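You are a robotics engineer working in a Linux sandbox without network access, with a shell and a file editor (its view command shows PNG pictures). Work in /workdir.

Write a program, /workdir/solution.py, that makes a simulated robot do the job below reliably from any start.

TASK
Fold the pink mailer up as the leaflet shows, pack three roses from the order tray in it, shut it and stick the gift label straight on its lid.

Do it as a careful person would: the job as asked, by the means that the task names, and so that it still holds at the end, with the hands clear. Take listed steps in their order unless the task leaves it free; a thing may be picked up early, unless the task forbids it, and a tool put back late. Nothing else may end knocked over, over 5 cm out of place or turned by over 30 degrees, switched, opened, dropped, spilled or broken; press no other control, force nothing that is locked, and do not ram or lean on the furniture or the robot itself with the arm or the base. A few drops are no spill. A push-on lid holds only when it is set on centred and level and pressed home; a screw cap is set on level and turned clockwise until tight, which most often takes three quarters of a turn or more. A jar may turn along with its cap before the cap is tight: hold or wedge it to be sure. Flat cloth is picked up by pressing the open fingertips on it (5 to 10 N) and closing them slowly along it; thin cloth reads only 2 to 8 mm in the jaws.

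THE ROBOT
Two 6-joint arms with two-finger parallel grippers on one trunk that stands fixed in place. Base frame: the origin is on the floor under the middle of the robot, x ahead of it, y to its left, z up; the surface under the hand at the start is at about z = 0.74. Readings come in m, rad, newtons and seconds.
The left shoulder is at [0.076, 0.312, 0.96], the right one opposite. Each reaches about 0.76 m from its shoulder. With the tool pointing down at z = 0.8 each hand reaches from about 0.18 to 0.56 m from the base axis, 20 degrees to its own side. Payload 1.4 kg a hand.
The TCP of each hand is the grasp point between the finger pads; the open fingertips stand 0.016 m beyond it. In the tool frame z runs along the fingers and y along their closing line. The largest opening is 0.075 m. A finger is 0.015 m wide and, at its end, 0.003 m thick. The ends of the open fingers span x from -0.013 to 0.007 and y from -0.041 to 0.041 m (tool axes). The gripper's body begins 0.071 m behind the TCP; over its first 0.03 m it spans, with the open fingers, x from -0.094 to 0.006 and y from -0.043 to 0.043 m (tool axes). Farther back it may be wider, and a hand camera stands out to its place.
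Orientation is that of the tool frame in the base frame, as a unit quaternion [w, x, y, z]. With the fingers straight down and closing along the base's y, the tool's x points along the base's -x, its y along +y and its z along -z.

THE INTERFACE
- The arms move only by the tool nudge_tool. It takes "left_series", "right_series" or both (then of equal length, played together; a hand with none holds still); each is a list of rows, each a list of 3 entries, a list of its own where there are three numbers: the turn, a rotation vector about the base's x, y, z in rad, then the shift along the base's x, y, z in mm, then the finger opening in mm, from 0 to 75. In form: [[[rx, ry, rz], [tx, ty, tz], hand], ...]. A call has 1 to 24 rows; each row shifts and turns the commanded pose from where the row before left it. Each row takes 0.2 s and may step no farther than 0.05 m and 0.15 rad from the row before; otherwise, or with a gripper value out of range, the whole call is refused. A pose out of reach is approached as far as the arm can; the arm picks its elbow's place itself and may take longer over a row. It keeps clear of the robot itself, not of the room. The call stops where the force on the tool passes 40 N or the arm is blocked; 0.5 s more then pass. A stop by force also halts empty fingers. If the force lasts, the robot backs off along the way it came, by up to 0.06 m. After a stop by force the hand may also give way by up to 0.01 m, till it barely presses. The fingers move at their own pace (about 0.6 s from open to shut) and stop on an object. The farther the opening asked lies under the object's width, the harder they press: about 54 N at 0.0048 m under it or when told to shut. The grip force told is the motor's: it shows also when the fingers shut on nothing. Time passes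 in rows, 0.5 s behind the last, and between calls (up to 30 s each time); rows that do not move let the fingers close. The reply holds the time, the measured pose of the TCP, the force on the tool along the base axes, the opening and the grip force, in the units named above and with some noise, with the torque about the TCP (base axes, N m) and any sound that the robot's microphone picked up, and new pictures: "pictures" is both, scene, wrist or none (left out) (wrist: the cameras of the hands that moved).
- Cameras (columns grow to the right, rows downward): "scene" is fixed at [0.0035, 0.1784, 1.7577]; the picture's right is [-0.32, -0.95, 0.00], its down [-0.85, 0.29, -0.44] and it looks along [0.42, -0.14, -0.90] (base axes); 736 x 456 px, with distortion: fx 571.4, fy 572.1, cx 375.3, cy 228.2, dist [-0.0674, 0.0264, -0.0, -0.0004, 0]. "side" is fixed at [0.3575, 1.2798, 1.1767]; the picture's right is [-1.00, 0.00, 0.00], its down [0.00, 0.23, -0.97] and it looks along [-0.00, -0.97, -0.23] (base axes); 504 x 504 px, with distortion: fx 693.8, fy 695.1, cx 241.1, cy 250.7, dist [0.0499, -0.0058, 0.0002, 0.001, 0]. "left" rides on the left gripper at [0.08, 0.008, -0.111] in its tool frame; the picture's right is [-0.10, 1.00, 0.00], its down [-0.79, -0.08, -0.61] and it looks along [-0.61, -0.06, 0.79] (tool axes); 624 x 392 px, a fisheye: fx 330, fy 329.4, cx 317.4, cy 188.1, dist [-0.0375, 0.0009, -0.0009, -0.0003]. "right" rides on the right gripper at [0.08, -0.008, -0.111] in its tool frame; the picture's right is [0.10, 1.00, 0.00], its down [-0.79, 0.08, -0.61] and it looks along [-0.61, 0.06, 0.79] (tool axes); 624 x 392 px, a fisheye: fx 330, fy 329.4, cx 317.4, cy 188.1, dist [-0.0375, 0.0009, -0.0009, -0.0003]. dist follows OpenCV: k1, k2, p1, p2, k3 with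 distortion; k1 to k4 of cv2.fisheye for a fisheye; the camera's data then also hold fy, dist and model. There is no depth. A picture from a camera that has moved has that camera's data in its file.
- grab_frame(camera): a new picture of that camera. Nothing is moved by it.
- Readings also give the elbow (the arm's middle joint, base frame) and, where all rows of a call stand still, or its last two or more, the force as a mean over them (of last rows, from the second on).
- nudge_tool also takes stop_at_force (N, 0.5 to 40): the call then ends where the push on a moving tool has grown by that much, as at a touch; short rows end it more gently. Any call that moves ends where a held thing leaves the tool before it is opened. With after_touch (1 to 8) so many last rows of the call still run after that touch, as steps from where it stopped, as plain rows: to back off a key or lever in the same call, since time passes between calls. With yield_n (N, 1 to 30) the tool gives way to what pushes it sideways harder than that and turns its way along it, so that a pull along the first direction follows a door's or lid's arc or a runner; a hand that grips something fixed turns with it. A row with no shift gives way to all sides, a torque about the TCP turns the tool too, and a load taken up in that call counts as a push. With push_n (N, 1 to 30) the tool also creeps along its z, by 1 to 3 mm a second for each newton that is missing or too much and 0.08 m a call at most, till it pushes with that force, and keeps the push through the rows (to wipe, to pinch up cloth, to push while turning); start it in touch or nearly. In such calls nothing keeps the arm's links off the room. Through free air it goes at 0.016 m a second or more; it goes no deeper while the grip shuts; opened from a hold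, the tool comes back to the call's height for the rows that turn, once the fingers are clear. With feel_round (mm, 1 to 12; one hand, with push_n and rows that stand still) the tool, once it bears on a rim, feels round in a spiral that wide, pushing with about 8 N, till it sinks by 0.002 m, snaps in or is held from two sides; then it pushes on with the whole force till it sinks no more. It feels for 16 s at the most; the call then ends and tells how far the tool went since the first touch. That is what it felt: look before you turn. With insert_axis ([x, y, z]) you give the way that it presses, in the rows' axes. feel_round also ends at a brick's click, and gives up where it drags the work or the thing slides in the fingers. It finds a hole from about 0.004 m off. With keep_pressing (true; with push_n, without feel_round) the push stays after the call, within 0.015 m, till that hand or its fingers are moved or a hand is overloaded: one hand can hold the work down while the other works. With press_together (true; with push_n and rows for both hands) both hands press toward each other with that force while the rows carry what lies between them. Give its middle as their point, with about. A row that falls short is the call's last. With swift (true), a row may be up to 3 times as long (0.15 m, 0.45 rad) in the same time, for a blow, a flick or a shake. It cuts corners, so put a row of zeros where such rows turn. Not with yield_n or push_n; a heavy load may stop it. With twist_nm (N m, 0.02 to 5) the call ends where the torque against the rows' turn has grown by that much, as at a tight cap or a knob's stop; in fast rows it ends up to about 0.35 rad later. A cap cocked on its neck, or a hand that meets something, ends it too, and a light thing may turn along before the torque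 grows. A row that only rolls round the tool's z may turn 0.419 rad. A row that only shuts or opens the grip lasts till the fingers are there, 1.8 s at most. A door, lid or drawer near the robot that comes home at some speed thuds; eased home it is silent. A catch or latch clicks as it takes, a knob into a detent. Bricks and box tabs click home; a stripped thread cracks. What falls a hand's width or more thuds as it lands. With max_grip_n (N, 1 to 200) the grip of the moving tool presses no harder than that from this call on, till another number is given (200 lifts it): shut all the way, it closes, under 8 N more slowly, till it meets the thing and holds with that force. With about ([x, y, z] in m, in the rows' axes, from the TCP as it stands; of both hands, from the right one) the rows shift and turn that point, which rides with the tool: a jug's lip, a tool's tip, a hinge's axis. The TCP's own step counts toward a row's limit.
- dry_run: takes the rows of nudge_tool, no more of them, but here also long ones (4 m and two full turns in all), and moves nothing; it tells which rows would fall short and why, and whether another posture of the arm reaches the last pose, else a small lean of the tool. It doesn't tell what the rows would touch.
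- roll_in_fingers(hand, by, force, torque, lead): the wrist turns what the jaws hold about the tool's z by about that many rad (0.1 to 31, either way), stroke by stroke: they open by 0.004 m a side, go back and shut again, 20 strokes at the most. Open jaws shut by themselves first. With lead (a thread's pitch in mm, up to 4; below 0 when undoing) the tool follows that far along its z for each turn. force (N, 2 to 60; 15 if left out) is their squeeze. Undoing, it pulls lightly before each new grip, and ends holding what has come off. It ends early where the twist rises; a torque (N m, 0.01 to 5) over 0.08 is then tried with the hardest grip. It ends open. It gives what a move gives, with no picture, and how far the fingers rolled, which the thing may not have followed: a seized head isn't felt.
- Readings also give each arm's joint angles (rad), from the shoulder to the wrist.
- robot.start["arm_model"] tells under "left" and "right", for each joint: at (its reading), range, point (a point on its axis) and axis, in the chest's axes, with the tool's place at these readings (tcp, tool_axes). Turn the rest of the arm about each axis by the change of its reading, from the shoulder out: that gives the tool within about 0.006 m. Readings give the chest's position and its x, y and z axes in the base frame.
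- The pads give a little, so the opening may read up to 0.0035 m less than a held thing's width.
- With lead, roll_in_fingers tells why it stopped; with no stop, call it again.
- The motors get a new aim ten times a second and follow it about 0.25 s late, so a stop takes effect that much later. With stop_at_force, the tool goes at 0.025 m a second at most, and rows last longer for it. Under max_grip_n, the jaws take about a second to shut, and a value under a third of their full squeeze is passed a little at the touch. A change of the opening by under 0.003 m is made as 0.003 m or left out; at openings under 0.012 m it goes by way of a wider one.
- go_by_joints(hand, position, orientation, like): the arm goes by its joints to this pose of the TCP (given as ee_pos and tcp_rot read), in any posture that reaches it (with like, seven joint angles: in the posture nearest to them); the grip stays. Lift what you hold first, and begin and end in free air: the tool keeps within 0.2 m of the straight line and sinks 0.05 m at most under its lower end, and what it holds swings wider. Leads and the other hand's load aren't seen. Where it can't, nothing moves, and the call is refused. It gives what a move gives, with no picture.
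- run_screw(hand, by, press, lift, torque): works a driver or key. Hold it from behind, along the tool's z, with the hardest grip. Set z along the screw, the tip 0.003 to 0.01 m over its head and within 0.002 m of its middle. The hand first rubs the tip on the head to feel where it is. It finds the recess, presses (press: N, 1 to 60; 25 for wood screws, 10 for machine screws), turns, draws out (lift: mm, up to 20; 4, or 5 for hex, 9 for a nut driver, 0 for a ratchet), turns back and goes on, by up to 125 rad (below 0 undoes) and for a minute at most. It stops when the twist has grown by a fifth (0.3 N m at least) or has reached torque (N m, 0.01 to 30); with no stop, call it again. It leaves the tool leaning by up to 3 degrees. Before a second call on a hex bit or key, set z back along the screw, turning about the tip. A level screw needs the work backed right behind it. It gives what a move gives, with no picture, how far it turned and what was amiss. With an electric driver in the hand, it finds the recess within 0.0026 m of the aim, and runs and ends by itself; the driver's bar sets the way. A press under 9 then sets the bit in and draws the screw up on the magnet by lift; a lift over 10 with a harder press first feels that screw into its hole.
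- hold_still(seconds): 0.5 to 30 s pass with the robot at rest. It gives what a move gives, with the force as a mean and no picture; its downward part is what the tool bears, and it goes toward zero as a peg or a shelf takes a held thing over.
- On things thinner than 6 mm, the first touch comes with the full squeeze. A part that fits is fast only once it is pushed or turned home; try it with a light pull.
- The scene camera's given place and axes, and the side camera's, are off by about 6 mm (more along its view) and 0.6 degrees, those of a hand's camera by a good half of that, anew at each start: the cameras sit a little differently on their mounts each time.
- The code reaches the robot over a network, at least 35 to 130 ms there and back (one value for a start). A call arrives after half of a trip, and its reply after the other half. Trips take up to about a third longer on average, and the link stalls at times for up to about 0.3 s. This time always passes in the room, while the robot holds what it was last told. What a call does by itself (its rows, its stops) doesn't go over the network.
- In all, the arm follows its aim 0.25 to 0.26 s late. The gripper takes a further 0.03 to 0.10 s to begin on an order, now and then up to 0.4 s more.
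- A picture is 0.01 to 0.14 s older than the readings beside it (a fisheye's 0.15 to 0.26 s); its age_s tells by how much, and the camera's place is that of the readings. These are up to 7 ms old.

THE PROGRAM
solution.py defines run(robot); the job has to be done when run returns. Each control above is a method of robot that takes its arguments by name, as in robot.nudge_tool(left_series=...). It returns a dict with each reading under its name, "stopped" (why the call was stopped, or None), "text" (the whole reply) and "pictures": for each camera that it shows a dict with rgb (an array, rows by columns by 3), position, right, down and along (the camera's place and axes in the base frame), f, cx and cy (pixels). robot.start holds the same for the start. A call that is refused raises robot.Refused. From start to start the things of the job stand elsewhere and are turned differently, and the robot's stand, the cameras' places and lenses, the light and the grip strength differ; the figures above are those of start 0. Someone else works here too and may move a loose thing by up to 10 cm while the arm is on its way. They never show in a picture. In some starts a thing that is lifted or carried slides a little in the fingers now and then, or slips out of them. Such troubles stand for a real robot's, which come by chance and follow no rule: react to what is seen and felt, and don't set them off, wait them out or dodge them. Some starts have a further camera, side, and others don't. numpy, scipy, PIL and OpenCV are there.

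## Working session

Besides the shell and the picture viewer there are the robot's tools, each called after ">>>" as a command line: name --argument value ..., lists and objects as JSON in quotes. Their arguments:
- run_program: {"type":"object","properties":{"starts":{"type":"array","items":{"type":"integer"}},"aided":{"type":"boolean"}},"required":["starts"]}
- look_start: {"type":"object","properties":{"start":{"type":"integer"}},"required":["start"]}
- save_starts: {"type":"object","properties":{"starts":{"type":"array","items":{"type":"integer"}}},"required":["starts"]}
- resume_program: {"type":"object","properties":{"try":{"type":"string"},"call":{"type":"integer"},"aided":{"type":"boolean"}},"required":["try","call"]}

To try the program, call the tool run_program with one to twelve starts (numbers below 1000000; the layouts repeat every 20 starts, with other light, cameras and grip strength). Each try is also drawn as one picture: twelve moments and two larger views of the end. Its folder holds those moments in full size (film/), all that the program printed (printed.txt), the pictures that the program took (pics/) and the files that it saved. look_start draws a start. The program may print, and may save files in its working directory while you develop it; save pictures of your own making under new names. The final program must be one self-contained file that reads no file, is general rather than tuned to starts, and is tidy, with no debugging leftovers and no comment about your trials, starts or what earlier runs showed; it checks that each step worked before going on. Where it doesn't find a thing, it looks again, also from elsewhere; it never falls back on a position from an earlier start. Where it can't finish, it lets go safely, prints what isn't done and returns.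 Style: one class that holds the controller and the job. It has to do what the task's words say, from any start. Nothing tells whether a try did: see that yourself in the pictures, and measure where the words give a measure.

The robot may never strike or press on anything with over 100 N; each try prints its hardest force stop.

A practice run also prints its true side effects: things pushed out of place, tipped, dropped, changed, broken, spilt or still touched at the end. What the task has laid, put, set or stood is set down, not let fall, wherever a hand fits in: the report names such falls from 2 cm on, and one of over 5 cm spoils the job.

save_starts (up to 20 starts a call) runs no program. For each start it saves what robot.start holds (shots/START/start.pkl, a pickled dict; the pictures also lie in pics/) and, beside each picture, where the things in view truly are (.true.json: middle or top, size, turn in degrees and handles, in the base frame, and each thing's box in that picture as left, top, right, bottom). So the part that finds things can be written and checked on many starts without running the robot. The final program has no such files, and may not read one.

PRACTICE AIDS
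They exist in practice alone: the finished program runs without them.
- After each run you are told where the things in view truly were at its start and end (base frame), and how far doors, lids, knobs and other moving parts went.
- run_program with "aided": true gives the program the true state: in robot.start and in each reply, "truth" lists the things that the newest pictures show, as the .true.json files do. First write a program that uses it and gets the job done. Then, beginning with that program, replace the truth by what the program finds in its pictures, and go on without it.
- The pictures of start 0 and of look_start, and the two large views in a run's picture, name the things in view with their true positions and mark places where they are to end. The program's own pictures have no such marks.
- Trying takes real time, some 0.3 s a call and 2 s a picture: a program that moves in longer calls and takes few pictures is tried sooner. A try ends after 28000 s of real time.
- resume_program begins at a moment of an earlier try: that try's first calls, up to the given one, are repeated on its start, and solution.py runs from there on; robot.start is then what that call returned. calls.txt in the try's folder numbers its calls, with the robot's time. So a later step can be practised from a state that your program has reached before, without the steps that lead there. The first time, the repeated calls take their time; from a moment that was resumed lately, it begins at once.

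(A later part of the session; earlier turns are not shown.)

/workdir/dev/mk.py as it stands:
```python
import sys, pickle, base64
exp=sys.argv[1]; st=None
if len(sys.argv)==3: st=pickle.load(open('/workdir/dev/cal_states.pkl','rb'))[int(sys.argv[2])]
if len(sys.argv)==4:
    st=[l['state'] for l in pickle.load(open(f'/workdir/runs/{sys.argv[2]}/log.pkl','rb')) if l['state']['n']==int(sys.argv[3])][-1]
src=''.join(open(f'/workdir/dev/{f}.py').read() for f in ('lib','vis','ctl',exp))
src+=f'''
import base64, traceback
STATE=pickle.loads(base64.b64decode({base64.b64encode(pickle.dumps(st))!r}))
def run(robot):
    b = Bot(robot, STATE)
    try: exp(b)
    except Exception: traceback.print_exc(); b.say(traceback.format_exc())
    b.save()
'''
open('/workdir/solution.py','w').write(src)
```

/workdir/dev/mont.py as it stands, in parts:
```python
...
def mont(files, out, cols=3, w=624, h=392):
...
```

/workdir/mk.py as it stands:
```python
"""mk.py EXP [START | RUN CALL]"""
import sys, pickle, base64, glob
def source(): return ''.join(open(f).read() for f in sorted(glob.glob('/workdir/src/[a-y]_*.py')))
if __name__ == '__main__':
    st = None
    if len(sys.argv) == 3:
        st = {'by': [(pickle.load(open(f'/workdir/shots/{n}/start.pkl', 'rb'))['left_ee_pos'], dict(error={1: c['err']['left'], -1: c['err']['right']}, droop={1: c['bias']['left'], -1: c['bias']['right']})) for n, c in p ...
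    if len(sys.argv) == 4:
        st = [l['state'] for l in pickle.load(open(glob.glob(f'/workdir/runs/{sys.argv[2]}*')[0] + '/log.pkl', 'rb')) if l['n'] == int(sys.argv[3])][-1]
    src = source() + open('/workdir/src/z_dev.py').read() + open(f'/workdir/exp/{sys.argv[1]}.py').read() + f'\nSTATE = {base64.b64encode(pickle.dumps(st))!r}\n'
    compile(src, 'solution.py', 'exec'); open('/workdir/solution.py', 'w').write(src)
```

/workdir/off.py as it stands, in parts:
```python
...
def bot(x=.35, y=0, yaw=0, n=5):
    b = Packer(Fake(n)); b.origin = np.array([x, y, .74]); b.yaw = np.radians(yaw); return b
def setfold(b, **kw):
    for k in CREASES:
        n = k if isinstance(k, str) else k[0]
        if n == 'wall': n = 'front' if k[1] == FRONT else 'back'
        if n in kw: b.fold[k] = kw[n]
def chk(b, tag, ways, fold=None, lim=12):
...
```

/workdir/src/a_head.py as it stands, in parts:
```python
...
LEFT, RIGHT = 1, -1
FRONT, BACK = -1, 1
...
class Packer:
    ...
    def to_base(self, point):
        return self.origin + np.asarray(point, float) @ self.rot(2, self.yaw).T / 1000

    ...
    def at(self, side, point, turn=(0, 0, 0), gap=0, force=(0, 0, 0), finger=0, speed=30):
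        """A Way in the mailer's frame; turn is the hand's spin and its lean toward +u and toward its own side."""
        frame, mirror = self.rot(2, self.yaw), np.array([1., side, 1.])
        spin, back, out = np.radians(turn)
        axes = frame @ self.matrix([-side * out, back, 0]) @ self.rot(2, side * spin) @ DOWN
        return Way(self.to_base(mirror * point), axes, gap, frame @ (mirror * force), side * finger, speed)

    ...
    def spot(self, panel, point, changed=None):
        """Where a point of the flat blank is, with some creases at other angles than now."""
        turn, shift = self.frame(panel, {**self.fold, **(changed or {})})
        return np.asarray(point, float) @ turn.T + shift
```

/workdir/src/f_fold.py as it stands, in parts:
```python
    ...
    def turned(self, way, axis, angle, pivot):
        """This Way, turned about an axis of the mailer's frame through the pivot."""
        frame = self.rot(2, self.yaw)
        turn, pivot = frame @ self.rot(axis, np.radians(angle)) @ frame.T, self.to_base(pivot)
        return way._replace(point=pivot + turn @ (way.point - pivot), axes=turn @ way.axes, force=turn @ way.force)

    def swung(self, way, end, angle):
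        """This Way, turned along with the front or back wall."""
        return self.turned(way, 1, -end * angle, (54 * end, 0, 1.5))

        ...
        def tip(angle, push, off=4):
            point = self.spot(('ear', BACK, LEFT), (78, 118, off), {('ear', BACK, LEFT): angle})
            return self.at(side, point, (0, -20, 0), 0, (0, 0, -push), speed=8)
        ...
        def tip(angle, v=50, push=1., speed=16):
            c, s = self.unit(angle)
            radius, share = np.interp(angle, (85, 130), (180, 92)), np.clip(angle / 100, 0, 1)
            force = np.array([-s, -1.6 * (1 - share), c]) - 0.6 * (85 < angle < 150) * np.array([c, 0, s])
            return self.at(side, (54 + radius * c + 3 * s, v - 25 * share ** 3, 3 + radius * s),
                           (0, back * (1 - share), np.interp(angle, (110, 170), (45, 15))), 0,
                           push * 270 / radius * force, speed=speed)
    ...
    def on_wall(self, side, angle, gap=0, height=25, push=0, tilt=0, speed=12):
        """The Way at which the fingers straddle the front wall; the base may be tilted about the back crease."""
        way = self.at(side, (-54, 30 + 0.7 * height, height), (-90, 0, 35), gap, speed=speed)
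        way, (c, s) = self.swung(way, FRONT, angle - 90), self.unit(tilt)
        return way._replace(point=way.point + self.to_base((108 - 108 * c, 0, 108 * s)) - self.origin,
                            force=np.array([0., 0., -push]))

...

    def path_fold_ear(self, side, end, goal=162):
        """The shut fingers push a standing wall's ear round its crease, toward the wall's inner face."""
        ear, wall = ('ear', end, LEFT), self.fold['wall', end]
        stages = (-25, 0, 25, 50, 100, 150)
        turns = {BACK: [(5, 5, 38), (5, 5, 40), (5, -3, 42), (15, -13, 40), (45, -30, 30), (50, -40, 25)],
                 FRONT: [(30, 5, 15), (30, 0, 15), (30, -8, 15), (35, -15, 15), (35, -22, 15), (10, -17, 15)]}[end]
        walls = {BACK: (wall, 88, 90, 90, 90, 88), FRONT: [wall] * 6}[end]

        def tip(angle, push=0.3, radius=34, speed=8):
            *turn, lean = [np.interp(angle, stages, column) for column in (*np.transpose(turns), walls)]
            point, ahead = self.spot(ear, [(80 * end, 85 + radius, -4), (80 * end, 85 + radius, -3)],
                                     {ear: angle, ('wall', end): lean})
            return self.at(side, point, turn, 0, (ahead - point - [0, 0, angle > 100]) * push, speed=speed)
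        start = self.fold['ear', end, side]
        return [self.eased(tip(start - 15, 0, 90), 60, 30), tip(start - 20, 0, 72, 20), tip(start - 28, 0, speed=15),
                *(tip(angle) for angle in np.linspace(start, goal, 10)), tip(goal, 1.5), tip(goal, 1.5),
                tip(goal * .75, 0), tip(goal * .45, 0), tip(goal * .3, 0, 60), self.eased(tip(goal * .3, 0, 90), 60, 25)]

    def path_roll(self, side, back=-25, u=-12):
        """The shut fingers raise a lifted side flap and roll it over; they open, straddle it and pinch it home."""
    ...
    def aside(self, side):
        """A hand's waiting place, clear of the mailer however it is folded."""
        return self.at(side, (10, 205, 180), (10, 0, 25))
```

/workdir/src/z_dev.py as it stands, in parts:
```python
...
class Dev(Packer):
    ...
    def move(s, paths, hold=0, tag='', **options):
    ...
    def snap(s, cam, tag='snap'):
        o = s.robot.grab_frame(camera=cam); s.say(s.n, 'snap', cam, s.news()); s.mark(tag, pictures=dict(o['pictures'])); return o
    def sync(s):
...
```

>>> resume_program --try "044_start5" --call 39 --aided true

```text
start 5: the program ran to its end; ended at 161 s after 12 calls; force stops 0; side effects: gift mailer front is still touched; picture: runs/045_start5/film.png
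truly, at the start (base frame, m): pink mailer middle [0.375, -0.074, 0.741], turned -93.0 degrees; rose middle [0.431, 0.299, 0.769], turned -173.0 degrees; pink mailer inside top [0.379, -0.075, 0.743], turned -93.0 degrees; rose middle [0.396, 0.232, 0.769], turned 117.0 degrees; rose middle [0.507, 0.288, 0.769], turned -103.0 degrees; gift label middle [0.42, -0.405, 0.815], turned -66.0 degrees; pink mailer front wall middle [0.293, -0.07, 0.741], turned to -0.0 degrees (shut 90.0, open 0.0); pink mailer right front ear middle [0.288, -0.178, 0.741], turned to -0.0 degrees (shut 90.0, open 0.0); pink mailer right outer wall middle [0.369, -0.191, 0.741], turned to 0.0 degrees (shut 90.0, open 0.0); pink mailer right wall top middle [0.367, -0.223, 0.741], turned to -0.0 degrees (shut 90.0, open 0.0); pink mailer right inner wall middle [0.365, -0.254, 0.741], turned to -0.0 degrees (shut 90.0, open 0.0); pink mailer back wall middle [0.458, -0.079, 0.741], turned to -0.0 degrees (shut 90.0, open 0.0); pink mailer right back ear middle [0.45, -0.187, 0.741], turned to 0.0 degrees (shut 90.0, open 0.0); pink mailer left front ear middle [0.3, 0.038, 0.741], turned to -0.0 degrees (shut 90.0, open 0.0); pink mailer left outer wall middle [0.381, 0.043, 0.741], turned to 0.0 degrees (shut 90.0, open 0.0); pink mailer left wall top middle [0.383, 0.074, 0.741], turned to -0.0 degrees (shut 90.0, open 0.0)
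truly, at the end (base frame, m): pink mailer middle [0.399, -0.08, 0.741], turned -92.0 degrees; rose middle [0.431, 0.299, 0.769], turned -173.0 degrees; pink mailer inside top [0.403, -0.08, 0.743], turned -92.0 degrees; rose middle [0.396, 0.232, 0.769], turned 117.0 degrees; rose middle [0.507, 0.288, 0.769], turned -103.0 degrees; gift label middle [0.42, -0.405, 0.815], turned -66.0 degrees; pink mailer front wall middle [0.345, -0.077, 0.77], turned to 90.9 degrees (shut 90.0, open 0.0); pink mailer right front ear middle [0.341, -0.186, 0.769], turned to 0.0 degrees (shut 90.0, open 0.0); pink mailer right outer wall middle [0.394, -0.196, 0.742], turned to 0.6 degrees (shut 90.0, open 0.0); pink mailer right wall top middle [0.393, -0.228, 0.742], turned to 1.3 degrees (shut 90.0, open 0.0); pink mailer back wall middle [0.454, -0.082, 0.77], turned to 87.8 degrees (shut 90.0, open 0.0); pink mailer right back ear middle [0.457, -0.189, 0.768], turned to -17.6 degrees (shut 90.0, open 0.0); pink mailer right lid wing middle [0.453, -0.18, 0.852], turned to 0.0 degrees (shut 90.0, open 0.0); pink mailer left front ear middle [0.372, 0.005, 0.768], turned to 94.4 degrees (shut 90.0, open 0.0); pink mailer lid middle [0.457, -0.082, 0.851], turned to 0.0 degrees (shut 90.0, open 0.0); pink mailer right inner wall middle [0.392, -0.259, 0.744], turned to 1.2 degrees (shut 90.0, open 0.0)
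truly, parts that move: pink mailer front wall turns from 90 (shut) to 0 (open) degrees: -0 at the start, -1.2 to 91 on the way, 90.9 at the end; pink mailer right front ear turns from 90 (shut) to 0 (open) degrees: -0 at the start, -0 to -0 on the way, 0 at the end; pink mailer right outer wall turns from 90 (shut) to 0 (open) degrees: 0 at the start, 0 to 0.6 on the way, 0.6 at the end; pink mailer right wall top turns from 90 (shut) to 0 (open) degrees: -0 at the start, -0 to 1.3 on the way, 1.3 at the end; pink mailer right inner wall turns from 90 (shut) to 0 (open) degrees: -0 at the start, -0 to 1.3 on the way, 1.2 at the end; pink mailer back wall turns from 90 (shut) to 0 (open) degrees: -0 at the start, -0 to 91.8 on the way, 87.8 at the end; pink mailer right back ear turns from 90 (shut) to 0 (open) degrees: 0 at the start, -30.7 to 0 on the way, -17.6 at the end; pink mailer left front ear turns from 90 (shut) to 0 (open) degrees: -0 at the start, -0 to 165 on the way, 94.4 at the end
```

```bash
cd /workdir; ./lg
```

```text
045_start5
40 near() l [7,208,180] d=[-3,3,0] F=[0,0,2] g=0.0 fw=91
41 near(lbe:-3) l [87,98,20] d=[-3,3,-4] F=[7,-2,-3] g=0.0 box=(0,0,0,0) l=-1 lbe=-16 low=1
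42 ear l [8,101,22] d=[-14,1,-5] F=[3,0,-2] g=0.0 box=(1,0,0,0) bw=88 lbe=6
43 ear l [22,65,25] d=[-7,2,-3] F=[-2,2,1] g=0.0 l=0
44 ear l [40,59,26] d=[1,5,-2] F=[-2,3,2] g=0.0 
45 ear out l [11,202,181] d=[1,-3,1] F=[-6,1,-1] g=0.0 
46 near(lfe:-6) l [-76,116,29] d=[-2,3,1] F=[-3,2,2] g=0.0 lfe=2
47 ear l [-32,102,20] d=[-13,11,-7] F=[-1,2,3] g=0.0 lfe=60
48 ear l [-28,76,22] d=[1,15,-6] F=[-1,5,1] g=0.0 lfe=143
49 ear l [-31,65,25] d=[7,10,-3] F=[1,5,3] g=0.0 lfe=165
50 ear out l [12,204,178] d=[2,-1,-2] F=[-5,0,-1] g=0.0 lfe=94
51 snap side 
```

```bash
cd /workdir; ls runs/045*/pics | tail -14; python3 - <<'EOF'
import sys,cv2,glob; sys.path.insert(0,'dev'); from mont import mont
d=glob.glob('runs/045*')[0]
L=sorted(glob.glob(d+'/pics/*left.png')); S=sorted(glob.glob(d+'/pics/*side.png'))
mont([cv2.imread(f) for f in L[-10:-5]]+[cv2.imread(S[-1])[150:376,70:430]],'tmp/a.png',3,500,314)
EOF
```

```text
067_left.json
067_left.png
069_left.json
069_left.png
070_left.json
070_left.png
071_left.json
071_left.png
073_left.json
073_left.png
074_left.json
074_left.png
076_side.json
076_side.png
```

View /workdir/tmp/a.png

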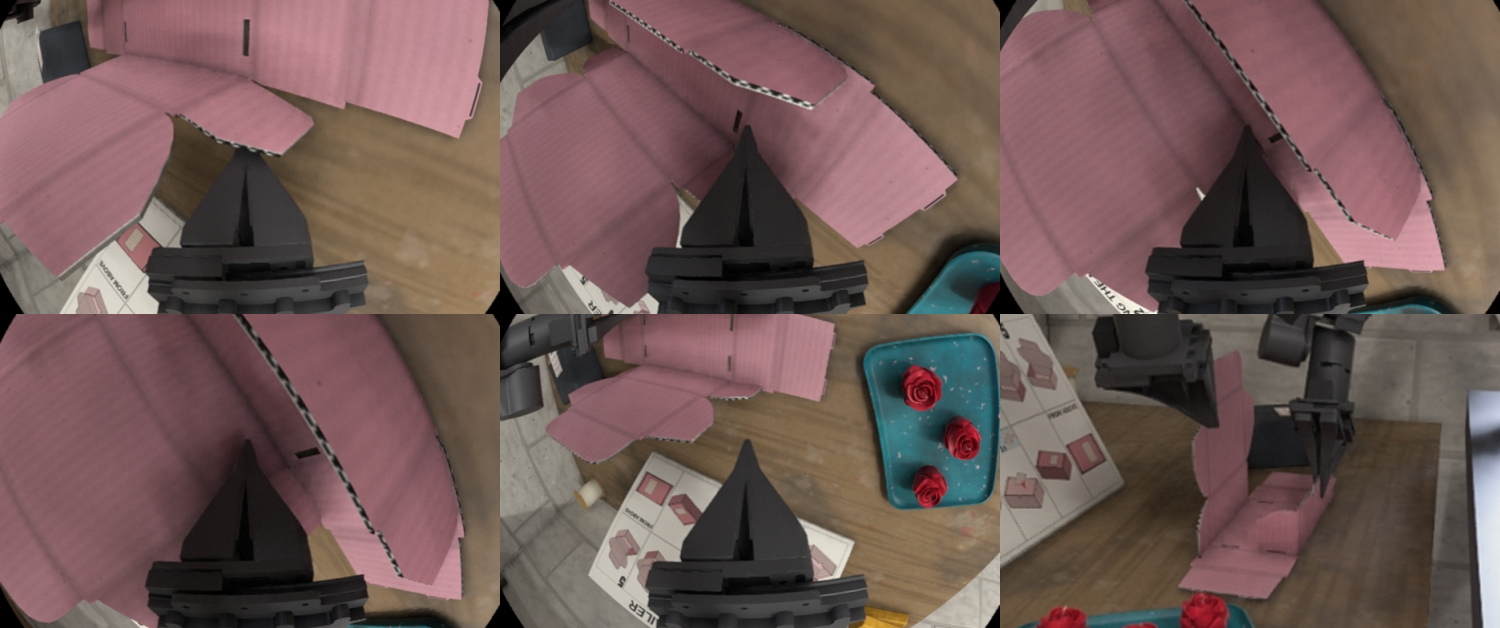

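```bash
cd /workdir; cat > exp/x15.py <<'EOF'
class Exp(Dev):
    def follow(s, h, P, limit=20, tag='f', gain=.7):
        c = np.zeros(3)
        for p in P:
            s.go(h, p._replace(point=p.point + c), tag=tag + str(np.round(c * 1000).astype(int).tolist()), pictures='wrist')
            c = c + gain * (p.point - s.to_base(s.tip(h))); c *= min(1, limit / 1000 / np.linalg.norm(c))
    def exp(s):
        h = LEFT; o = RIGHT; W = ('wall', BACK)
        def go(h, *P, **k):
            if not s.go(h, *P, pictures='wrist', **k): raise RuntimeError
        s.sync(); end = BACK
        P = s.path_fold_ear(h, end, radius=27)
        go(h, *P[:3]); s.follow(h, P[3:13] + [P[12]]); go(h, s.way[h], hold=15, tag='hold'); go(h, *P[15:], s.aside(h), tag='ear out')
        s.snap('side')
EOF
sed -i 's/def path_fold_ear(self, side, end, goal=162):/def path_fold_ear(self, side, end, goal=162, radius=34):/; s/def tip(angle, push=0.3, radius=34, speed=8):/def tip(angle, push=0.3, radius=radius, speed=8):/' src/f_fold.py
python3 mk.py x15 045 51
```

```text
(no output)
```

>>> resume_program --try "045_start5" --call 51 --aided true

```text
start 5: the program ran to its end; ended at 184 s after 15 calls; force stops 0; side effects: gift mailer front is still touched; picture: runs/046_start5/film.png
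truly, at the start (base frame, m): pink mailer middle [0.375, -0.074, 0.741], turned -93.0 degrees; rose middle [0.431, 0.299, 0.769], turned -173.0 degrees; pink mailer inside top [0.379, -0.075, 0.743], turned -93.0 degrees; rose middle [0.396, 0.232, 0.769], turned 117.0 degrees; rose middle [0.507, 0.288, 0.769], turned -103.0 degrees; gift label middle [0.42, -0.405, 0.815], turned -66.0 degrees; pink mailer front wall middle [0.293, -0.07, 0.741], turned to -0.0 degrees (shut 90.0, open 0.0); pink mailer right front ear middle [0.288, -0.178, 0.741], turned to -0.0 degrees (shut 90.0, open 0.0); pink mailer right outer wall middle [0.369, -0.191, 0.741], turned to 0.0 degrees (shut 90.0, open 0.0); pink mailer right wall top middle [0.367, -0.223, 0.741], turned to -0.0 degrees (shut 90.0, open 0.0); pink mailer right inner wall middle [0.365, -0.254, 0.741], turned to -0.0 degrees (shut 90.0, open 0.0); pink mailer back wall middle [0.458, -0.079, 0.741], turned to -0.0 degrees (shut 90.0, open 0.0); pink mailer right back ear middle [0.45, -0.187, 0.741], turned to 0.0 degrees (shut 90.0, open 0.0); pink mailer left front ear middle [0.3, 0.038, 0.741], turned to -0.0 degrees (shut 90.0, open 0.0); pink mailer left outer wall middle [0.381, 0.043, 0.741], turned to 0.0 degrees (shut 90.0, open 0.0); pink mailer left wall top middle [0.383, 0.074, 0.741], turned to -0.0 degrees (shut 90.0, open 0.0)
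truly, at the end (base frame, m): pink mailer middle [0.399, -0.08, 0.741], turned -92.0 degrees; rose middle [0.431, 0.299, 0.769], turned -173.0 degrees; pink mailer inside top [0.403, -0.08, 0.743], turned -92.0 degrees; rose middle [0.396, 0.232, 0.769], turned 117.0 degrees; rose middle [0.507, 0.288, 0.769], turned -103.0 degrees; gift label middle [0.42, -0.405, 0.815], turned -66.0 degrees; pink mailer front wall middle [0.346, -0.078, 0.77], turned to 91.2 degrees (shut 90.0, open 0.0); pink mailer right front ear middle [0.341, -0.186, 0.769], turned to 0.0 degrees (shut 90.0, open 0.0); pink mailer right outer wall middle [0.394, -0.197, 0.742], turned to 0.7 degrees (shut 90.0, open 0.0); pink mailer right wall top middle [0.393, -0.229, 0.742], turned to 1.3 degrees (shut 90.0, open 0.0); pink mailer back wall middle [0.461, -0.083, 0.769], turned to 74.7 degrees (shut 90.0, open 0.0); pink mailer right back ear middle [0.462, -0.19, 0.766], turned to -17.6 degrees (shut 90.0, open 0.0); pink mailer left front ear middle [0.373, 0.004, 0.768], turned to 94.4 degrees (shut 90.0, open 0.0); pink mailer right inner wall middle [0.391, -0.26, 0.744], turned to 1.2 degrees (shut 90.0, open 0.0); pink mailer right lid wing middle [0.478, -0.181, 0.848], turned to 0.0 degrees (shut 90.0, open 0.0); pink mailer lid middle [0.482, -0.084, 0.847], turned to 0.1 degrees (shut 90.0, open 0.0)
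truly, parts that move: pink mailer front wall turns from 90 (shut) to 0 (open) degrees: -0 at the start, -0 to 91.2 on the way, 91.2 at the end; pink mailer right front ear turns from 90 (shut) to 0 (open) degrees: -0 at the start, -0 to -0 on the way, 0 at the end; pink mailer right outer wall turns from 90 (shut) to 0 (open) degrees: 0 at the start, 0 to 0.7 on the way, 0.7 at the end; pink mailer right wall top turns from 90 (shut) to 0 (open) degrees: -0 at the start, -0 to 1.3 on the way, 1.3 at the end; pink mailer right inner wall turns from 90 (shut) to 0 (open) degrees: -0 at the start, -0 to 1.3 on the way, 1.2 at the end; pink mailer back wall turns from 90 (shut) to 0 (open) degrees: -0 at the start, -0 to 93.1 on the way, 74.7 at the end; pink mailer right back ear turns from 90 (shut) to 0 (open) degrees: 0 at the start, -17.6 to 0 on the way, -17.6 at the end; pink mailer left front ear turns from 90 (shut) to 0 (open) degrees: -0 at the start, -0 to 165 on the way, 94.4 at the end
```

```bash
cd /workdir; ./lg; C=4 S=0.6 ./mo left 12
```

```text
046_start5
52 near() l [67,109,25] d=[-3,1,-1] F=[3,0,-1] g=0.0 box=(0,1,0,0)
53 f[0,0,0] l [52,117,21] d=[-5,4,-7] F=[5,-1,-2] g=0.0 l=1 lbe=20
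54 f[4,-3,5] l [44,116,26] d=[-9,7,-6] F=[5,1,-2] g=0.0 bw=90 lbe=32
55 f[7,-6,6] l [46,108,29] d=[-2,5,-4] F=[4,1,-2] g=0.0 bw=94 l=2 low=0
56 f[3,-5,5] l [44,109,30] d=[7,10,-2] F=[6,2,-2] g=0.0 
57 f[-4,-8,3] l [46,106,31] d=[20,18,1] F=[7,3,-1] g=0.0 
58 f[-15,-13,0] l [40,101,32] d=[28,26,4] F=[5,5,-1] g=0.0 box=(0,0,0,0) bw=93 l=0 lbe=53
59 f[-15,-13,-2] l [9,73,25] d=[-3,6,-1] F=[1,0,0] g=0.0 lbe=111 lfe=100
60 f[-2,-8,0] l [18,70,21] d=[-10,5,-7] F=[-3,4,2] g=0.0 bw=90 lbe=120 lfe=96
61 f[6,-6,5] l [33,65,27] d=[-7,5,-6] F=[-3,3,2] g=0.0 bw=85 lbe=137 lfe=94
62 f[7,-6,6] l [41,62,25] d=[-8,7,-9] F=[-4,3,2] g=0.0 bw=75 lbe=145
63 f[7,-7,8] l [42,62,25] d=[-7,7,-10] F=[0,2,-2] g=0.0 bw=74 lbe=147
64 hold l [41,62,25] d=[-7,7,-10] F=[0,2,-2] g=0.0 
65 ear out l [12,202,178] d=[2,-3,-2] F=[-5,0,-1] g=0.0 bw=75 l=1
66 snap side l=0
```

View /workdir/tmp/a.png

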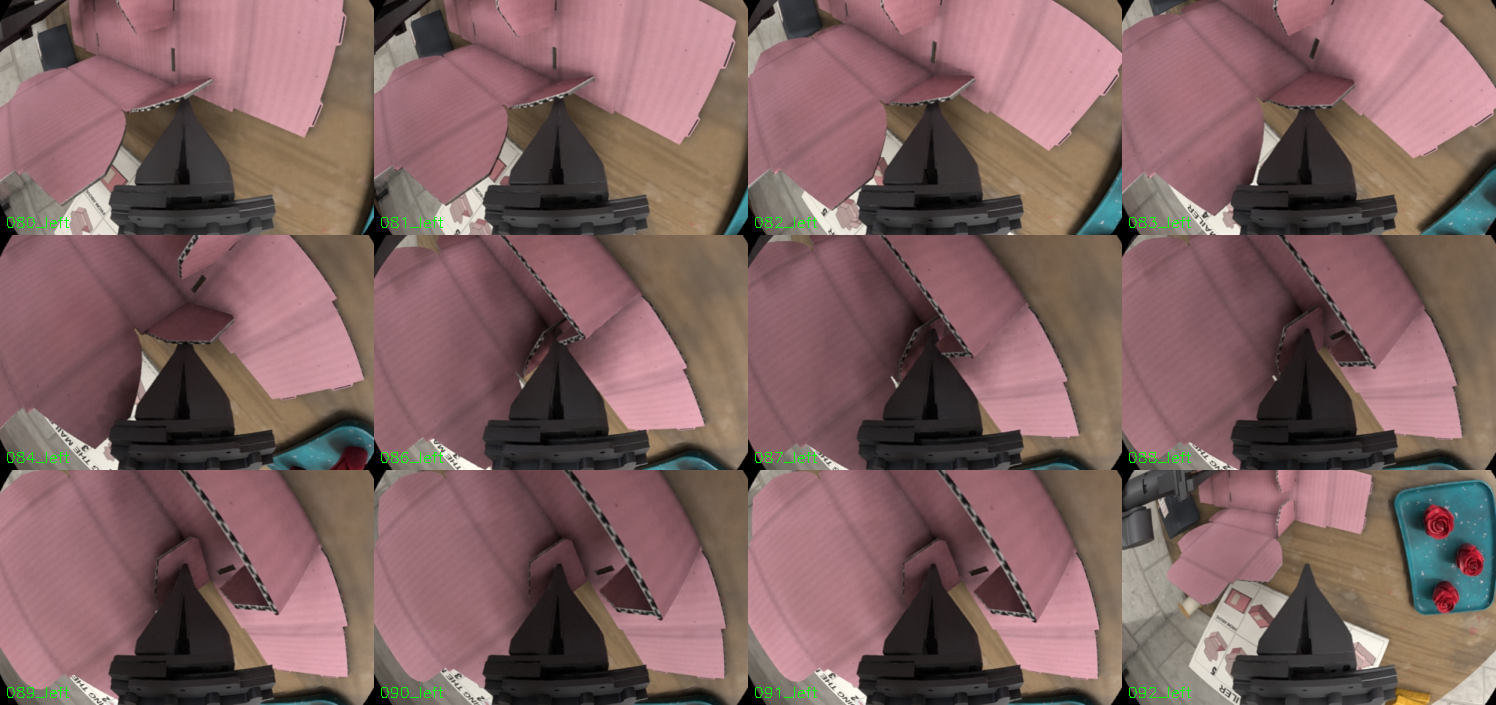

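```bash
cd /workdir; cat > exp/x16.py <<'EOF'
class Exp(Dev):
    def exp(s):
        h = LEFT; o = RIGHT; W = ('wall', BACK)
        def go(h, *P, **k):
            if not s.go(h, *P, pictures='wrist', **k): raise RuntimeError
        s.sync()
        def tip(a, v=108, speed=12): return s.at(h, s.spot('lid', (175, v, -4), {W: a}), (0, 0, 45), speed=speed)
        go(h, tip(60, 170, 30), tip(60), tag='behind'); go(h, tip(85), tip(106, speed=6), hold=12, tag='nudge'); go(h, tip(75, speed=8), tip(75, 170), s.aside(h), tag='away')
        s.snap('side')
        s.sync(); hold = s.way[o]; P = s.path_roll(h)
        go(h, P[0])
        go(o, s.turned(hold._replace(force=hold.force * .3, speed=4), 0, 7 * h, (0, 88 * o, 0)), tag='tilt')
        go(h, *P[1:3], tag='under')
        s.move({h: [P[3]], o: [hold._replace(speed=4)]}, pictures='wrist', tag='level')
        for a, b in ((4, 10), (10, 14), (14, 15), (15, 16), (16, 19), (19, 23)):
            go(h, *P[a:b], tag='roll%d' % b)
        s.snap('side')
EOF
python3 mk.py x16 046 66
```

```text
(no output)
```

>>> resume_program --try "046_start5" --call 66 --aided true

```text
start 5: the program ran to its end; ended at 222 s after 15 calls; force stops 0; side effects: gift mailer front is still touched; gift mailer left side is still touched; gift mailer left inner is still touched; picture: runs/047_start5/film.png
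truly, at the start (base frame, m): pink mailer middle [0.375, -0.074, 0.741], turned -93.0 degrees; rose middle [0.431, 0.299, 0.769], turned -173.0 degrees; pink mailer inside top [0.379, -0.075, 0.743], turned -93.0 degrees; rose middle [0.396, 0.232, 0.769], turned 117.0 degrees; rose middle [0.507, 0.288, 0.769], turned -103.0 degrees; gift label middle [0.42, -0.405, 0.815], turned -66.0 degrees; pink mailer front wall middle [0.293, -0.07, 0.741], turned to -0.0 degrees (shut 90.0, open 0.0); pink mailer right front ear middle [0.288, -0.178, 0.741], turned to -0.0 degrees (shut 90.0, open 0.0); pink mailer right outer wall middle [0.369, -0.191, 0.741], turned to 0.0 degrees (shut 90.0, open 0.0); pink mailer right wall top middle [0.367, -0.223, 0.741], turned to -0.0 degrees (shut 90.0, open 0.0); pink mailer right inner wall middle [0.365, -0.254, 0.741], turned to -0.0 degrees (shut 90.0, open 0.0); pink mailer back wall middle [0.458, -0.079, 0.741], turned to -0.0 degrees (shut 90.0, open 0.0); pink mailer right back ear middle [0.45, -0.187, 0.741], turned to 0.0 degrees (shut 90.0, open 0.0); pink mailer left front ear middle [0.3, 0.038, 0.741], turned to -0.0 degrees (shut 90.0, open 0.0); pink mailer left outer wall middle [0.381, 0.043, 0.741], turned to 0.0 degrees (shut 90.0, open 0.0); pink mailer left wall top middle [0.383, 0.074, 0.741], turned to -0.0 degrees (shut 90.0, open 0.0)
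truly, at the end (base frame, m): pink mailer middle [0.404, -0.081, 0.741], turned -93.0 degrees; rose middle [0.431, 0.299, 0.769], turned -173.0 degrees; pink mailer inside top [0.408, -0.081, 0.743], turned -93.0 degrees; rose middle [0.396, 0.232, 0.769], turned 117.0 degrees; rose middle [0.507, 0.288, 0.769], turned -103.0 degrees; gift label middle [0.42, -0.405, 0.815], turned -66.0 degrees; pink mailer left front ear middle [0.378, 0.003, 0.769], turned to 94.4 degrees (shut 90.0, open 0.0); pink mailer left inner wall middle [0.407, -0.011, 0.779], turned to 109.0 degrees (shut 90.0, open 0.0); pink mailer left outer wall middle [0.408, 0.007, 0.77], turned to 89.2 degrees (shut 90.0, open 0.0); pink mailer left wall top middle [0.408, 0.005, 0.801], turned to 41.9 degrees (shut 90.0, open 0.0); pink mailer front wall middle [0.35, -0.078, 0.77], turned to 90.2 degrees (shut 90.0, open 0.0); pink mailer right front ear middle [0.344, -0.187, 0.769], turned to 0.1 degrees (shut 90.0, open 0.0); pink mailer left back ear middle [0.447, 0.002, 0.774], turned to 89.2 degrees (shut 90.0, open 0.0); pink mailer right outer wall middle [0.397, -0.198, 0.742], turned to 0.8 degrees (shut 90.0, open 0.0); pink mailer back wall middle [0.465, -0.085, 0.769], turned to 74.0 degrees (shut 90.0, open 0.0); pink mailer right wall top middle [0.396, -0.23, 0.742], turned to 1.2 degrees (shut 90.0, open 0.0)
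truly, parts that move: pink mailer front wall turns from 90 (shut) to 0 (open) degrees: -0 at the start, -0 to 91.2 on the way, 90.2 at the end; pink mailer right front ear turns from 90 (shut) to 0 (open) degrees: -0 at the start, -0 to 0.1 on the way, 0.1 at the end; pink mailer right outer wall turns from 90 (shut) to 0 (open) degrees: 0 at the start, 0 to 2.9 on the way, 0.8 at the end; pink mailer right wall top turns from 90 (shut) to 0 (open) degrees: -0 at the start, -0 to 1.3 on the way, 1.2 at the end; pink mailer right inner wall turns from 90 (shut) to 0 (open) degrees: -0 at the start, -0 to 1.2 on the way, 1.2 at the end; pink mailer back wall turns from 90 (shut) to 0 (open) degrees: -0 at the start, -0 to 93.1 on the way, 74 at the end; pink mailer right back ear turns from 90 (shut) to 0 (open) degrees: 0 at the start, -17.6 to 0 on the way, -17.6 at the end; pink mailer left front ear turns from 90 (shut) to 0 (open) degrees: -0 at the start, -0 to 100.2 on the way, 94.4 at the end
```

```bash
cd /workdir; ./lg; C=2 S=0.9 ./mo side 2
```

```text
047_start5
67 behind l [119,110,103] d=[0,2,0] F=[-8,2,0] g=0.0 lbe=85
69 nudge l [39,112,118] d=[13,4,-2] F=[7,1,-1] g=0.0 bw=93 l=4 llw=23
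70 away l [9,204,177] d=[-1,-1,-3] F=[5,1,1] g=0.0 bw=92 l=2
71 snap side 
72 near() l [-23,220,63] d=[-11,-2,-7] F=[2,-1,0] g=0.0 
73 tilt r [-52,-45,34] d=[-3,2,3] F=[1,2,4] g=2.4 box=(2,-1,-1,3) fw=90 row=3
74 under l [-14,205,8] d=[-2,2,-2] F=[-3,3,2] g=0.0 box=(3,-3,-1,4)
75 level l [-14,202,8] d=[-2,0,-4] F=[0,3,-3] g=0.0 box=(4,-5,-1,0) fw=91 liw=3 low=6 lwt=3 row=1
75 level r [-49,-47,30] d=[1,-3,5] F=[-4,-7,16] g=2.4 
77 roll10 l [-12,95,94] d=[0,20,-7] F=[-2,6,1] g=0.0 bw=70 l=1 liw=1 llw=72 low=79 lwt=14
78 roll14 l [-13,50,65] d=[-1,4,-3] F=[-3,5,4] g=55.8 bw=73 l=-1 lbe=99 lfe=95 liw=25 llw=57 low=91 lwt=63
79 roll15 l [-17,47,39] d=[-5,-3,-6] F=[-1,2,3] g=56.1 lbe=94 lfe=94 liw=79 low=90 lwt=52
80 roll16 l [-18,47,22] d=[-6,-5,2] F=[-1,-3,7] g=56.1 lbe=89 liw=98 low=88 lwt=47
   !! ['stopped in row 5 (left hand): the held thing left the tool; the commanded pose is now the measured one']
81 roll19 l [-15,75,21] d=[-3,5,1] F=[-2,1,3] g=31.3 box=(5,-1,-1,0) bw=74 fw=90 liw=109 low=89 lwt=42
Traceback (most recent call last):
  File "solution.py", line 591, in run
    try: b.exp()
         ~~~~~^^
  File "solution.py", line 609, in exp
    go(h, *P[a:b], tag='roll%d' % b)
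    ~~^^^^^^^^^^^^^^^^^^^^^^^^^^^^^^
  File "solution.py", line 598, in go
    if not s.go(h, *P, pictures='wrist', **k): raise RuntimeError
                                               ^^^^^^^^^^^^^^^^^^
RuntimeError
```

View /workdir/tmp/a.png

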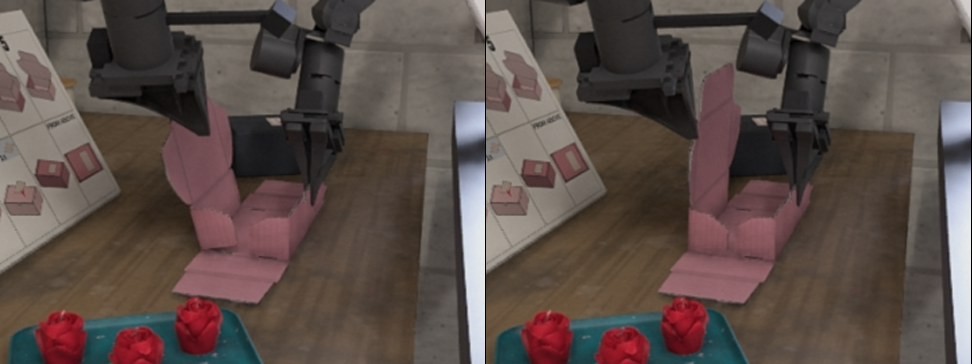

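```bash
cd /workdir; cat > tmp/t1.py <<'EOF'
from off import *
for x in (.40,):
  b=bot(x,-.08); setfold(b, front=90, back=93, lid=2); b.fold['wing',1]=8
  for e in (FRONT,BACK): b.fold['ear',e,1]=90
  hold=b.on_wall(RIGHT,90)
  for back,u in ((-25,-12),(-32,-18),(-38,-15)):
    P=b.path_roll(LEFT,back,u)
    for i in (2,5,7,9,13,15,21): chk(b,f'{back} {i}',{LEFT:P[i],RIGHT:hold},lim=25)
EOF
./py tmp/t1.py | sed 's/| r reach.*| apart/| apart/' | cut -c1-200
```

```text
-25 2 | l reach=76 trunk=77 table=13 q=[-16,28,137,-19,-21,22] {inner+:10} | apart=222
-25 5 | l reach=90 trunk=83 table=73 q=[-24,17,130,-1,-12,28] {} | apart=181
-25 7 | l reach=111 trunk=98 table=102 q=[-33,17,120,11,-3,34] {wing+:20} | apart=136
-25 9 | l reach=137 trunk=101 table=105 q=[-41,25,107,20,5,40] {lid:19,tuck:1,wing+:17} | apart=83
-25 13 | l reach=126 trunk=84 table=61 q=[-45,33,100,25,14,42] {lid:0,tuck:0,ear-+:16,ear++:21,wing+:-6} | apart=39
-25 15 | l reach=131 trunk=75 table=19 q=[-46,40,99,22,18,43] {wall-:15,lid:4,tuck:5,ear-+:21,ear++:22,outer+:16,wing+:-2} | apart=52
-25 21 | l reach=133 trunk=75 table=26 q=[-45,40,101,22,18,43] {wall-:15,lid:4,tuck:5,ear-+:-2,ear++:0,outer+:23,wing+:0} | apart=58
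-32 2 | l reach=59 trunk=63 table=12 q=[-18,27,145,-33,-17,24] {inner+:10} | apart=222
-32 5 | l reach=73 trunk=64 table=72 q=[-26,14,139,-13,-8,29] {} | apart=180
-32 7 | l reach=94 trunk=76 table=102 q=[-36,13,128,1,2,35] {} | apart=135
-32 9 | l reach=120 trunk=79 table=105 q=[-44,21,115,11,11,41] {tuck:17} | apart=81
-32 13 | l reach=134 trunk=64 table=61 q=[-48,29,108,16,20,43] {lid:19,tuck:18,ear-+:16,ear++:25,wing+:12} | apart=38
-32 15 | l reach=129 trunk=60 table=18 q=[-49,37,107,13,23,44] {wall-:4,lid:22,ear-+:21,ear++:24,outer+:15,wing+:15} | apart=51
-32 21 | l reach=130 trunk=60 table=25 q=[-48,36,109,12,23,44] {wall-:4,lid:22,ear-+:-2,ear++:8,outer+:22,wing+:18} | apart=56
-38 2 | l reach=50 trunk=60 table=11 q=[-19,29,150,-45,-15,25] {inner+:9} | apart=221
-38 5 | l reach=63 trunk=59 table=71 q=[-28,13,144,-22,-4,30] {} | apart=178
-38 7 | l reach=84 trunk=67 table=101 q=[-37,12,133,-7,6,35] {} | apart=134
-38 9 | l reach=110 trunk=68 table=104 q=[-46,19,120,3,16,41] {tuck:25} | apart=80
-38 13 | l reach=124 trunk=58 table=60 q=[-49,28,113,8,24,43] {ear-+:16,ear++:23,wing+:19} | apart=39
-38 15 | l reach=120 trunk=57 table=18 q=[-50,36,112,5,28,44] {wall-:1,ear-+:21,ear++:25,outer+:15,wing+:22} | apart=50
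-38 21 | l reach=120 trunk=57 table=24 q=[-50,35,113,5,28,43] {wall-:1,ear-+:-2,ear++:9,outer+:21} | apart=54
```

```bash
cd /workdir; cat > exp/x16.py <<'EOF'
class Exp(Dev):
    def exp(s):
        h = LEFT; o = RIGHT; W = ('wall', BACK)
        def go(h, *P, **k):
            if not s.go(h, *P, pictures='wrist', **k): s.move({h: P[-1:], o: [hold]}, pictures='wrist', **k)
        s.sync(); hold = s.way[o]; P = s.path_roll(h, -36, -12)
        go(h, P[0])
        go(o, s.turned(hold._replace(force=hold.force * .3, speed=4), 0, 7 * h, (0, 88 * o, 0)), tag='tilt')
        go(h, *P[1:3], tag='under')
        s.move({h: [P[3]], o: [hold._replace(speed=4)]}, pictures='wrist', tag='level')
        for a, b in ((4, 10), (10, 14), (14, 15), (15, 16), (16, 19), (19, 23)):
            go(h, *P[a:b], tag='roll%d' % b)
        go(h, P[-1], hold=5, tag='hold')
        s.snap('side')
EOF
python3 mk.py x16 047 71
```

```text
(no output)
```

>>> resume_program --try "047_start5" --call 71 --aided true

```text
start 5: the program ran to its end; ended at 224 s after 13 calls; force stops 0; side effects: gift mailer front is still touched; gift mailer left side is still touched; gift mailer left inner is still touched; picture: runs/048_start5/film.png
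truly, at the start (base frame, m): pink mailer middle [0.375, -0.074, 0.741], turned -93.0 degrees; rose middle [0.431, 0.299, 0.769], turned -173.0 degrees; pink mailer inside top [0.379, -0.075, 0.743], turned -93.0 degrees; rose middle [0.396, 0.232, 0.769], turned 117.0 degrees; rose middle [0.507, 0.288, 0.769], turned -103.0 degrees; gift label middle [0.42, -0.405, 0.815], turned -66.0 degrees; pink mailer front wall middle [0.293, -0.07, 0.741], turned to -0.0 degrees (shut 90.0, open 0.0); pink mailer right front ear middle [0.288, -0.178, 0.741], turned to -0.0 degrees (shut 90.0, open 0.0); pink mailer right outer wall middle [0.369, -0.191, 0.741], turned to 0.0 degrees (shut 90.0, open 0.0); pink mailer right wall top middle [0.367, -0.223, 0.741], turned to -0.0 degrees (shut 90.0, open 0.0); pink mailer right inner wall middle [0.365, -0.254, 0.741], turned to -0.0 degrees (shut 90.0, open 0.0); pink mailer back wall middle [0.458, -0.079, 0.741], turned to -0.0 degrees (shut 90.0, open 0.0); pink mailer right back ear middle [0.45, -0.187, 0.741], turned to 0.0 degrees (shut 90.0, open 0.0); pink mailer left front ear middle [0.3, 0.038, 0.741], turned to -0.0 degrees (shut 90.0, open 0.0); pink mailer left outer wall middle [0.381, 0.043, 0.741], turned to 0.0 degrees (shut 90.0, open 0.0); pink mailer left wall top middle [0.383, 0.074, 0.741], turned to -0.0 degrees (shut 90.0, open 0.0)
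truly, at the end (base frame, m): pink mailer middle [0.404, -0.083, 0.742], turned -93.0 degrees; rose middle [0.431, 0.299, 0.769], turned -173.0 degrees; pink mailer inside top [0.408, -0.083, 0.743], turned -93.0 degrees; rose middle [0.396, 0.232, 0.769], turned 117.0 degrees; rose middle [0.507, 0.288, 0.769], turned -103.0 degrees; gift label middle [0.42, -0.405, 0.815], turned -66.0 degrees; pink mailer left front ear middle [0.378, 0.004, 0.769], turned to 89.9 degrees (shut 90.0, open 0.0); pink mailer left inner wall middle [0.408, -0.001, 0.775], turned to 124.2 degrees (shut 90.0, open 0.0); pink mailer left outer wall middle [0.409, 0.005, 0.77], turned to 90.5 degrees (shut 90.0, open 0.0); pink mailer left wall top middle [0.408, 0.002, 0.801], turned to 53.7 degrees (shut 90.0, open 0.0); pink mailer front wall middle [0.35, -0.08, 0.77], turned to 90.1 degrees (shut 90.0, open 0.0); pink mailer right front ear middle [0.344, -0.188, 0.769], turned to 0.1 degrees (shut 90.0, open 0.0); pink mailer left back ear middle [0.446, 0.0, 0.774], turned to 90.0 degrees (shut 90.0, open 0.0); pink mailer right outer wall middle [0.397, -0.199, 0.742], turned to 0.8 degrees (shut 90.0, open 0.0); pink mailer right wall top middle [0.395, -0.231, 0.743], turned to 1.2 degrees (shut 90.0, open 0.0); pink mailer left lid wing middle [0.474, 0.002, 0.853], turned to 56.9 degrees (shut 90.0, open 0.0)
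truly, parts that move: pink mailer front wall turns from 90 (shut) to 0 (open) degrees: -0 at the start, -0 to 91.2 on the way, 90.1 at the end; pink mailer right front ear turns from 90 (shut) to 0 (open) degrees: -0 at the start, -0 to 0.1 on the way, 0.1 at the end; pink mailer right outer wall turns from 90 (shut) to 0 (open) degrees: 0 at the start, 0 to 2.9 on the way, 0.8 at the end; pink mailer right wall top turns from 90 (shut) to 0 (open) degrees: -0 at the start, -0 to 1.3 on the way, 1.2 at the end; pink mailer right inner wall turns from 90 (shut) to 0 (open) degrees: -0 at the start, -0 to 1.2 on the way, 1.2 at the end; pink mailer back wall turns from 90 (shut) to 0 (open) degrees: -0 at the start, -0 to 92.6 on the way, 74 at the end; pink mailer right back ear turns from 90 (shut) to 0 (open) degrees: 0 at the start, -17.6 to 0 on the way, -17.6 at the end; pink mailer left front ear turns from 90 (shut) to 0 (open) degrees: -0 at the start, -0 to 94.5 on the way, 89.9 at the end
```

```bash
cd /workdir; ./lg
```

```text
048_start5
72 near() l [-19,221,65] d=[-7,-1,-5] F=[0,1,2] g=0.0 
73 tilt r [-52,-46,33] d=[-2,1,2] F=[0,3,5] g=2.4 box=(2,-1,-1,3) fw=90 l=1 row=3
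74 under l [-13,205,8] d=[-1,2,-2] F=[-1,3,2] g=0.0 box=(4,-4,-2,3) low=1
75 level l [-14,203,8] d=[-2,1,-4] F=[-1,2,-4] g=0.0 box=(4,-5,-1,0) fw=91 l=2 liw=3 low=6 lwt=3 row=1
75 level r [-49,-47,30] d=[1,-4,5] F=[-4,-6,16] g=2.4 
77 roll10 l [-11,91,95] d=[1,16,-6] F=[-2,6,1] g=0.0 bw=70 l=-1 lbe=86 liw=0 llw=77 low=82 lwt=12
78 roll14 l [-13,51,66] d=[-1,5,-1] F=[-2,5,4] g=55.8 bw=73 lbe=100 liw=23 llw=57 low=91 lwt=64
79 roll15 l [-22,46,37] d=[-10,-4,-8] F=[-1,2,4] g=56.1 lbe=89 liw=79 low=88 lwt=55
80 roll16 l [-16,46,24] d=[-4,-6,4] F=[-1,-3,7] g=56.1 bw=74 liw=97 lwt=48
81 roll19 l [-14,56,23] d=[-2,-14,3] F=[0,-3,1] g=31.8 box=(5,-3,-1,0) fw=90 liw=106 low=89 lwt=44
82 roll23 l [-13,77,22] d=[-1,-8,2] F=[2,-3,2] g=10.2 bw=75 lbe=90 lfe=90 liw=126 low=91 lwt=50
83 hold l [-13,78,22] d=[-1,-7,2] F=[1,-2,4] g=8.8 l=0 liw=124 low=90 lwt=54
84 snap side 
```

```bash
cd /workdir; cat > exp/x16.py <<'EOF'
class Exp(Dev):
    def exp(s):
        h = LEFT; o = RIGHT; W = ('wall', BACK)
        def go(h, *P, **k):
            if not s.go(h, *P, pictures='wrist', **k): s.move({h: P[-1:], o: [hold]}, pictures='wrist', **k)
        s.sync(); hold = s.swung(s.way[o], FRONT, -3); go(o, hold, tag='87')
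        def tip(a, v=100, speed=12): return s.at(h, s.spot('lid', (185, v, -4), {W: a}), (0, 5, 45), speed=speed)
        go(h, tip(60, 170, 30), tip(60), tag='behind')
        for a in (92, 95, 98):
            go(h, tip(80), tip(a, speed=6), tag='nudge'); go(h, tip(75, speed=8), tag='back')
            if s.true[W] > 86: break
        go(h, tip(75, 170), s.aside(h), tag='away')
        s.sync(); P = s.path_roll(h, -33, -12)
        go(h, P[0])
        go(o, s.turned(hold._replace(force=hold.force * .3, speed=4), 0, 7 * h, (0, 88 * o, 0)), tag='tilt')
        go(h, *P[1:3], tag='under')
        s.move({h: [P[3]], o: [hold._replace(speed=4)]}, pictures='wrist', tag='level')
        for a, b in ((4, 10), (10, 14), (14, 15), (15, 16), (16, 19), (19, 23)):
            go(h, *P[a:b], tag='roll%d' % b)
        go(h, P[-1], hold=5, tag='hold')
        s.snap('side')
EOF
python3 mk.py x16 046 66
```

```text
(no output)
```

>>> resume_program --try "046_start5" --call 66 --aided true

```text
start 5: the program ran to its end; ended at 221 s after 18 calls; force stops 0; side effects: gift mailer front is still touched; gift mailer left side is still touched; gift mailer left inner is still touched; picture: runs/049_start5/film.png
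truly, at the start (base frame, m): pink mailer middle [0.375, -0.074, 0.741], turned -93.0 degrees; rose middle [0.431, 0.299, 0.769], turned -173.0 degrees; pink mailer inside top [0.379, -0.075, 0.743], turned -93.0 degrees; rose middle [0.396, 0.232, 0.769], turned 117.0 degrees; rose middle [0.507, 0.288, 0.769], turned -103.0 degrees; gift label middle [0.42, -0.405, 0.815], turned -66.0 degrees; pink mailer front wall middle [0.293, -0.07, 0.741], turned to -0.0 degrees (shut 90.0, open 0.0); pink mailer right front ear middle [0.288, -0.178, 0.741], turned to -0.0 degrees (shut 90.0, open 0.0); pink mailer right outer wall middle [0.369, -0.191, 0.741], turned to 0.0 degrees (shut 90.0, open 0.0); pink mailer right wall top middle [0.367, -0.223, 0.741], turned to -0.0 degrees (shut 90.0, open 0.0); pink mailer right inner wall middle [0.365, -0.254, 0.741], turned to -0.0 degrees (shut 90.0, open 0.0); pink mailer back wall middle [0.458, -0.079, 0.741], turned to -0.0 degrees (shut 90.0, open 0.0); pink mailer right back ear middle [0.45, -0.187, 0.741], turned to 0.0 degrees (shut 90.0, open 0.0); pink mailer left front ear middle [0.3, 0.038, 0.741], turned to -0.0 degrees (shut 90.0, open 0.0); pink mailer left outer wall middle [0.381, 0.043, 0.741], turned to 0.0 degrees (shut 90.0, open 0.0); pink mailer left wall top middle [0.383, 0.074, 0.741], turned to -0.0 degrees (shut 90.0, open 0.0)
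truly, at the end (base frame, m): pink mailer middle [0.407, -0.081, 0.742], turned -93.0 degrees; rose middle [0.431, 0.299, 0.769], turned -173.0 degrees; pink mailer inside top [0.411, -0.081, 0.743], turned -93.0 degrees; rose middle [0.396, 0.232, 0.769], turned 117.0 degrees; rose middle [0.507, 0.288, 0.769], turned -103.0 degrees; gift label middle [0.42, -0.405, 0.815], turned -66.0 degrees; pink mailer left front ear middle [0.38, 0.006, 0.77], turned to 89.5 degrees (shut 90.0, open 0.0); pink mailer left outer wall middle [0.412, 0.007, 0.77], turned to 89.9 degrees (shut 90.0, open 0.0); pink mailer left inner wall middle [0.412, 0.001, 0.773], turned to 108.6 degrees (shut 90.0, open 0.0); pink mailer left wall top middle [0.412, 0.004, 0.8], turned to 71.6 degrees (shut 90.0, open 0.0); pink mailer front wall middle [0.352, -0.078, 0.77], turned to 87.0 degrees (shut 90.0, open 0.0); pink mailer right front ear middle [0.346, -0.186, 0.769], turned to 0.2 degrees (shut 90.0, open 0.0); pink mailer left back ear middle [0.442, 0.002, 0.768], turned to 89.5 degrees (shut 90.0, open 0.0); pink mailer right outer wall middle [0.4, -0.198, 0.742], turned to 0.9 degrees (shut 90.0, open 0.0); pink mailer left lid wing middle [0.464, 0.014, 0.852], turned to 1.3 degrees (shut 90.0, open 0.0); pink mailer right wall top middle [0.399, -0.229, 0.742], turned to 1.2 degrees (shut 90.0, open 0.0)
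truly, parts that move: pink mailer front wall turns from 90 (shut) to 0 (open) degrees: -0 at the start, -0 to 91.2 on the way, 87 at the end; pink mailer right front ear turns from 90 (shut) to 0 (open) degrees: -0 at the start, -0 to 0.2 on the way, 0.2 at the end; pink mailer right outer wall turns from 90 (shut) to 0 (open) degrees: 0 at the start, 0 to 2.8 on the way, 0.9 at the end; pink mailer right wall top turns from 90 (shut) to 0 (open) degrees: -0 at the start, -0 to 1.3 on the way, 1.2 at the end; pink mailer right inner wall turns from 90 (shut) to 0 (open) degrees: -0 at the start, -0 to 1.2 on the way, 1.2 at the end; pink mailer back wall turns from 90 (shut) to 0 (open) degrees: -0 at the start, -0 to 92.5 on the way, 90.8 at the end; pink mailer right back ear turns from 90 (shut) to 0 (open) degrees: 0 at the start, -17.7 to 0 on the way, -17.7 at the end; pink mailer left front ear turns from 90 (shut) to 0 (open) degrees: -0 at the start, -0 to 94.4 on the way, 89.5 at the end
```

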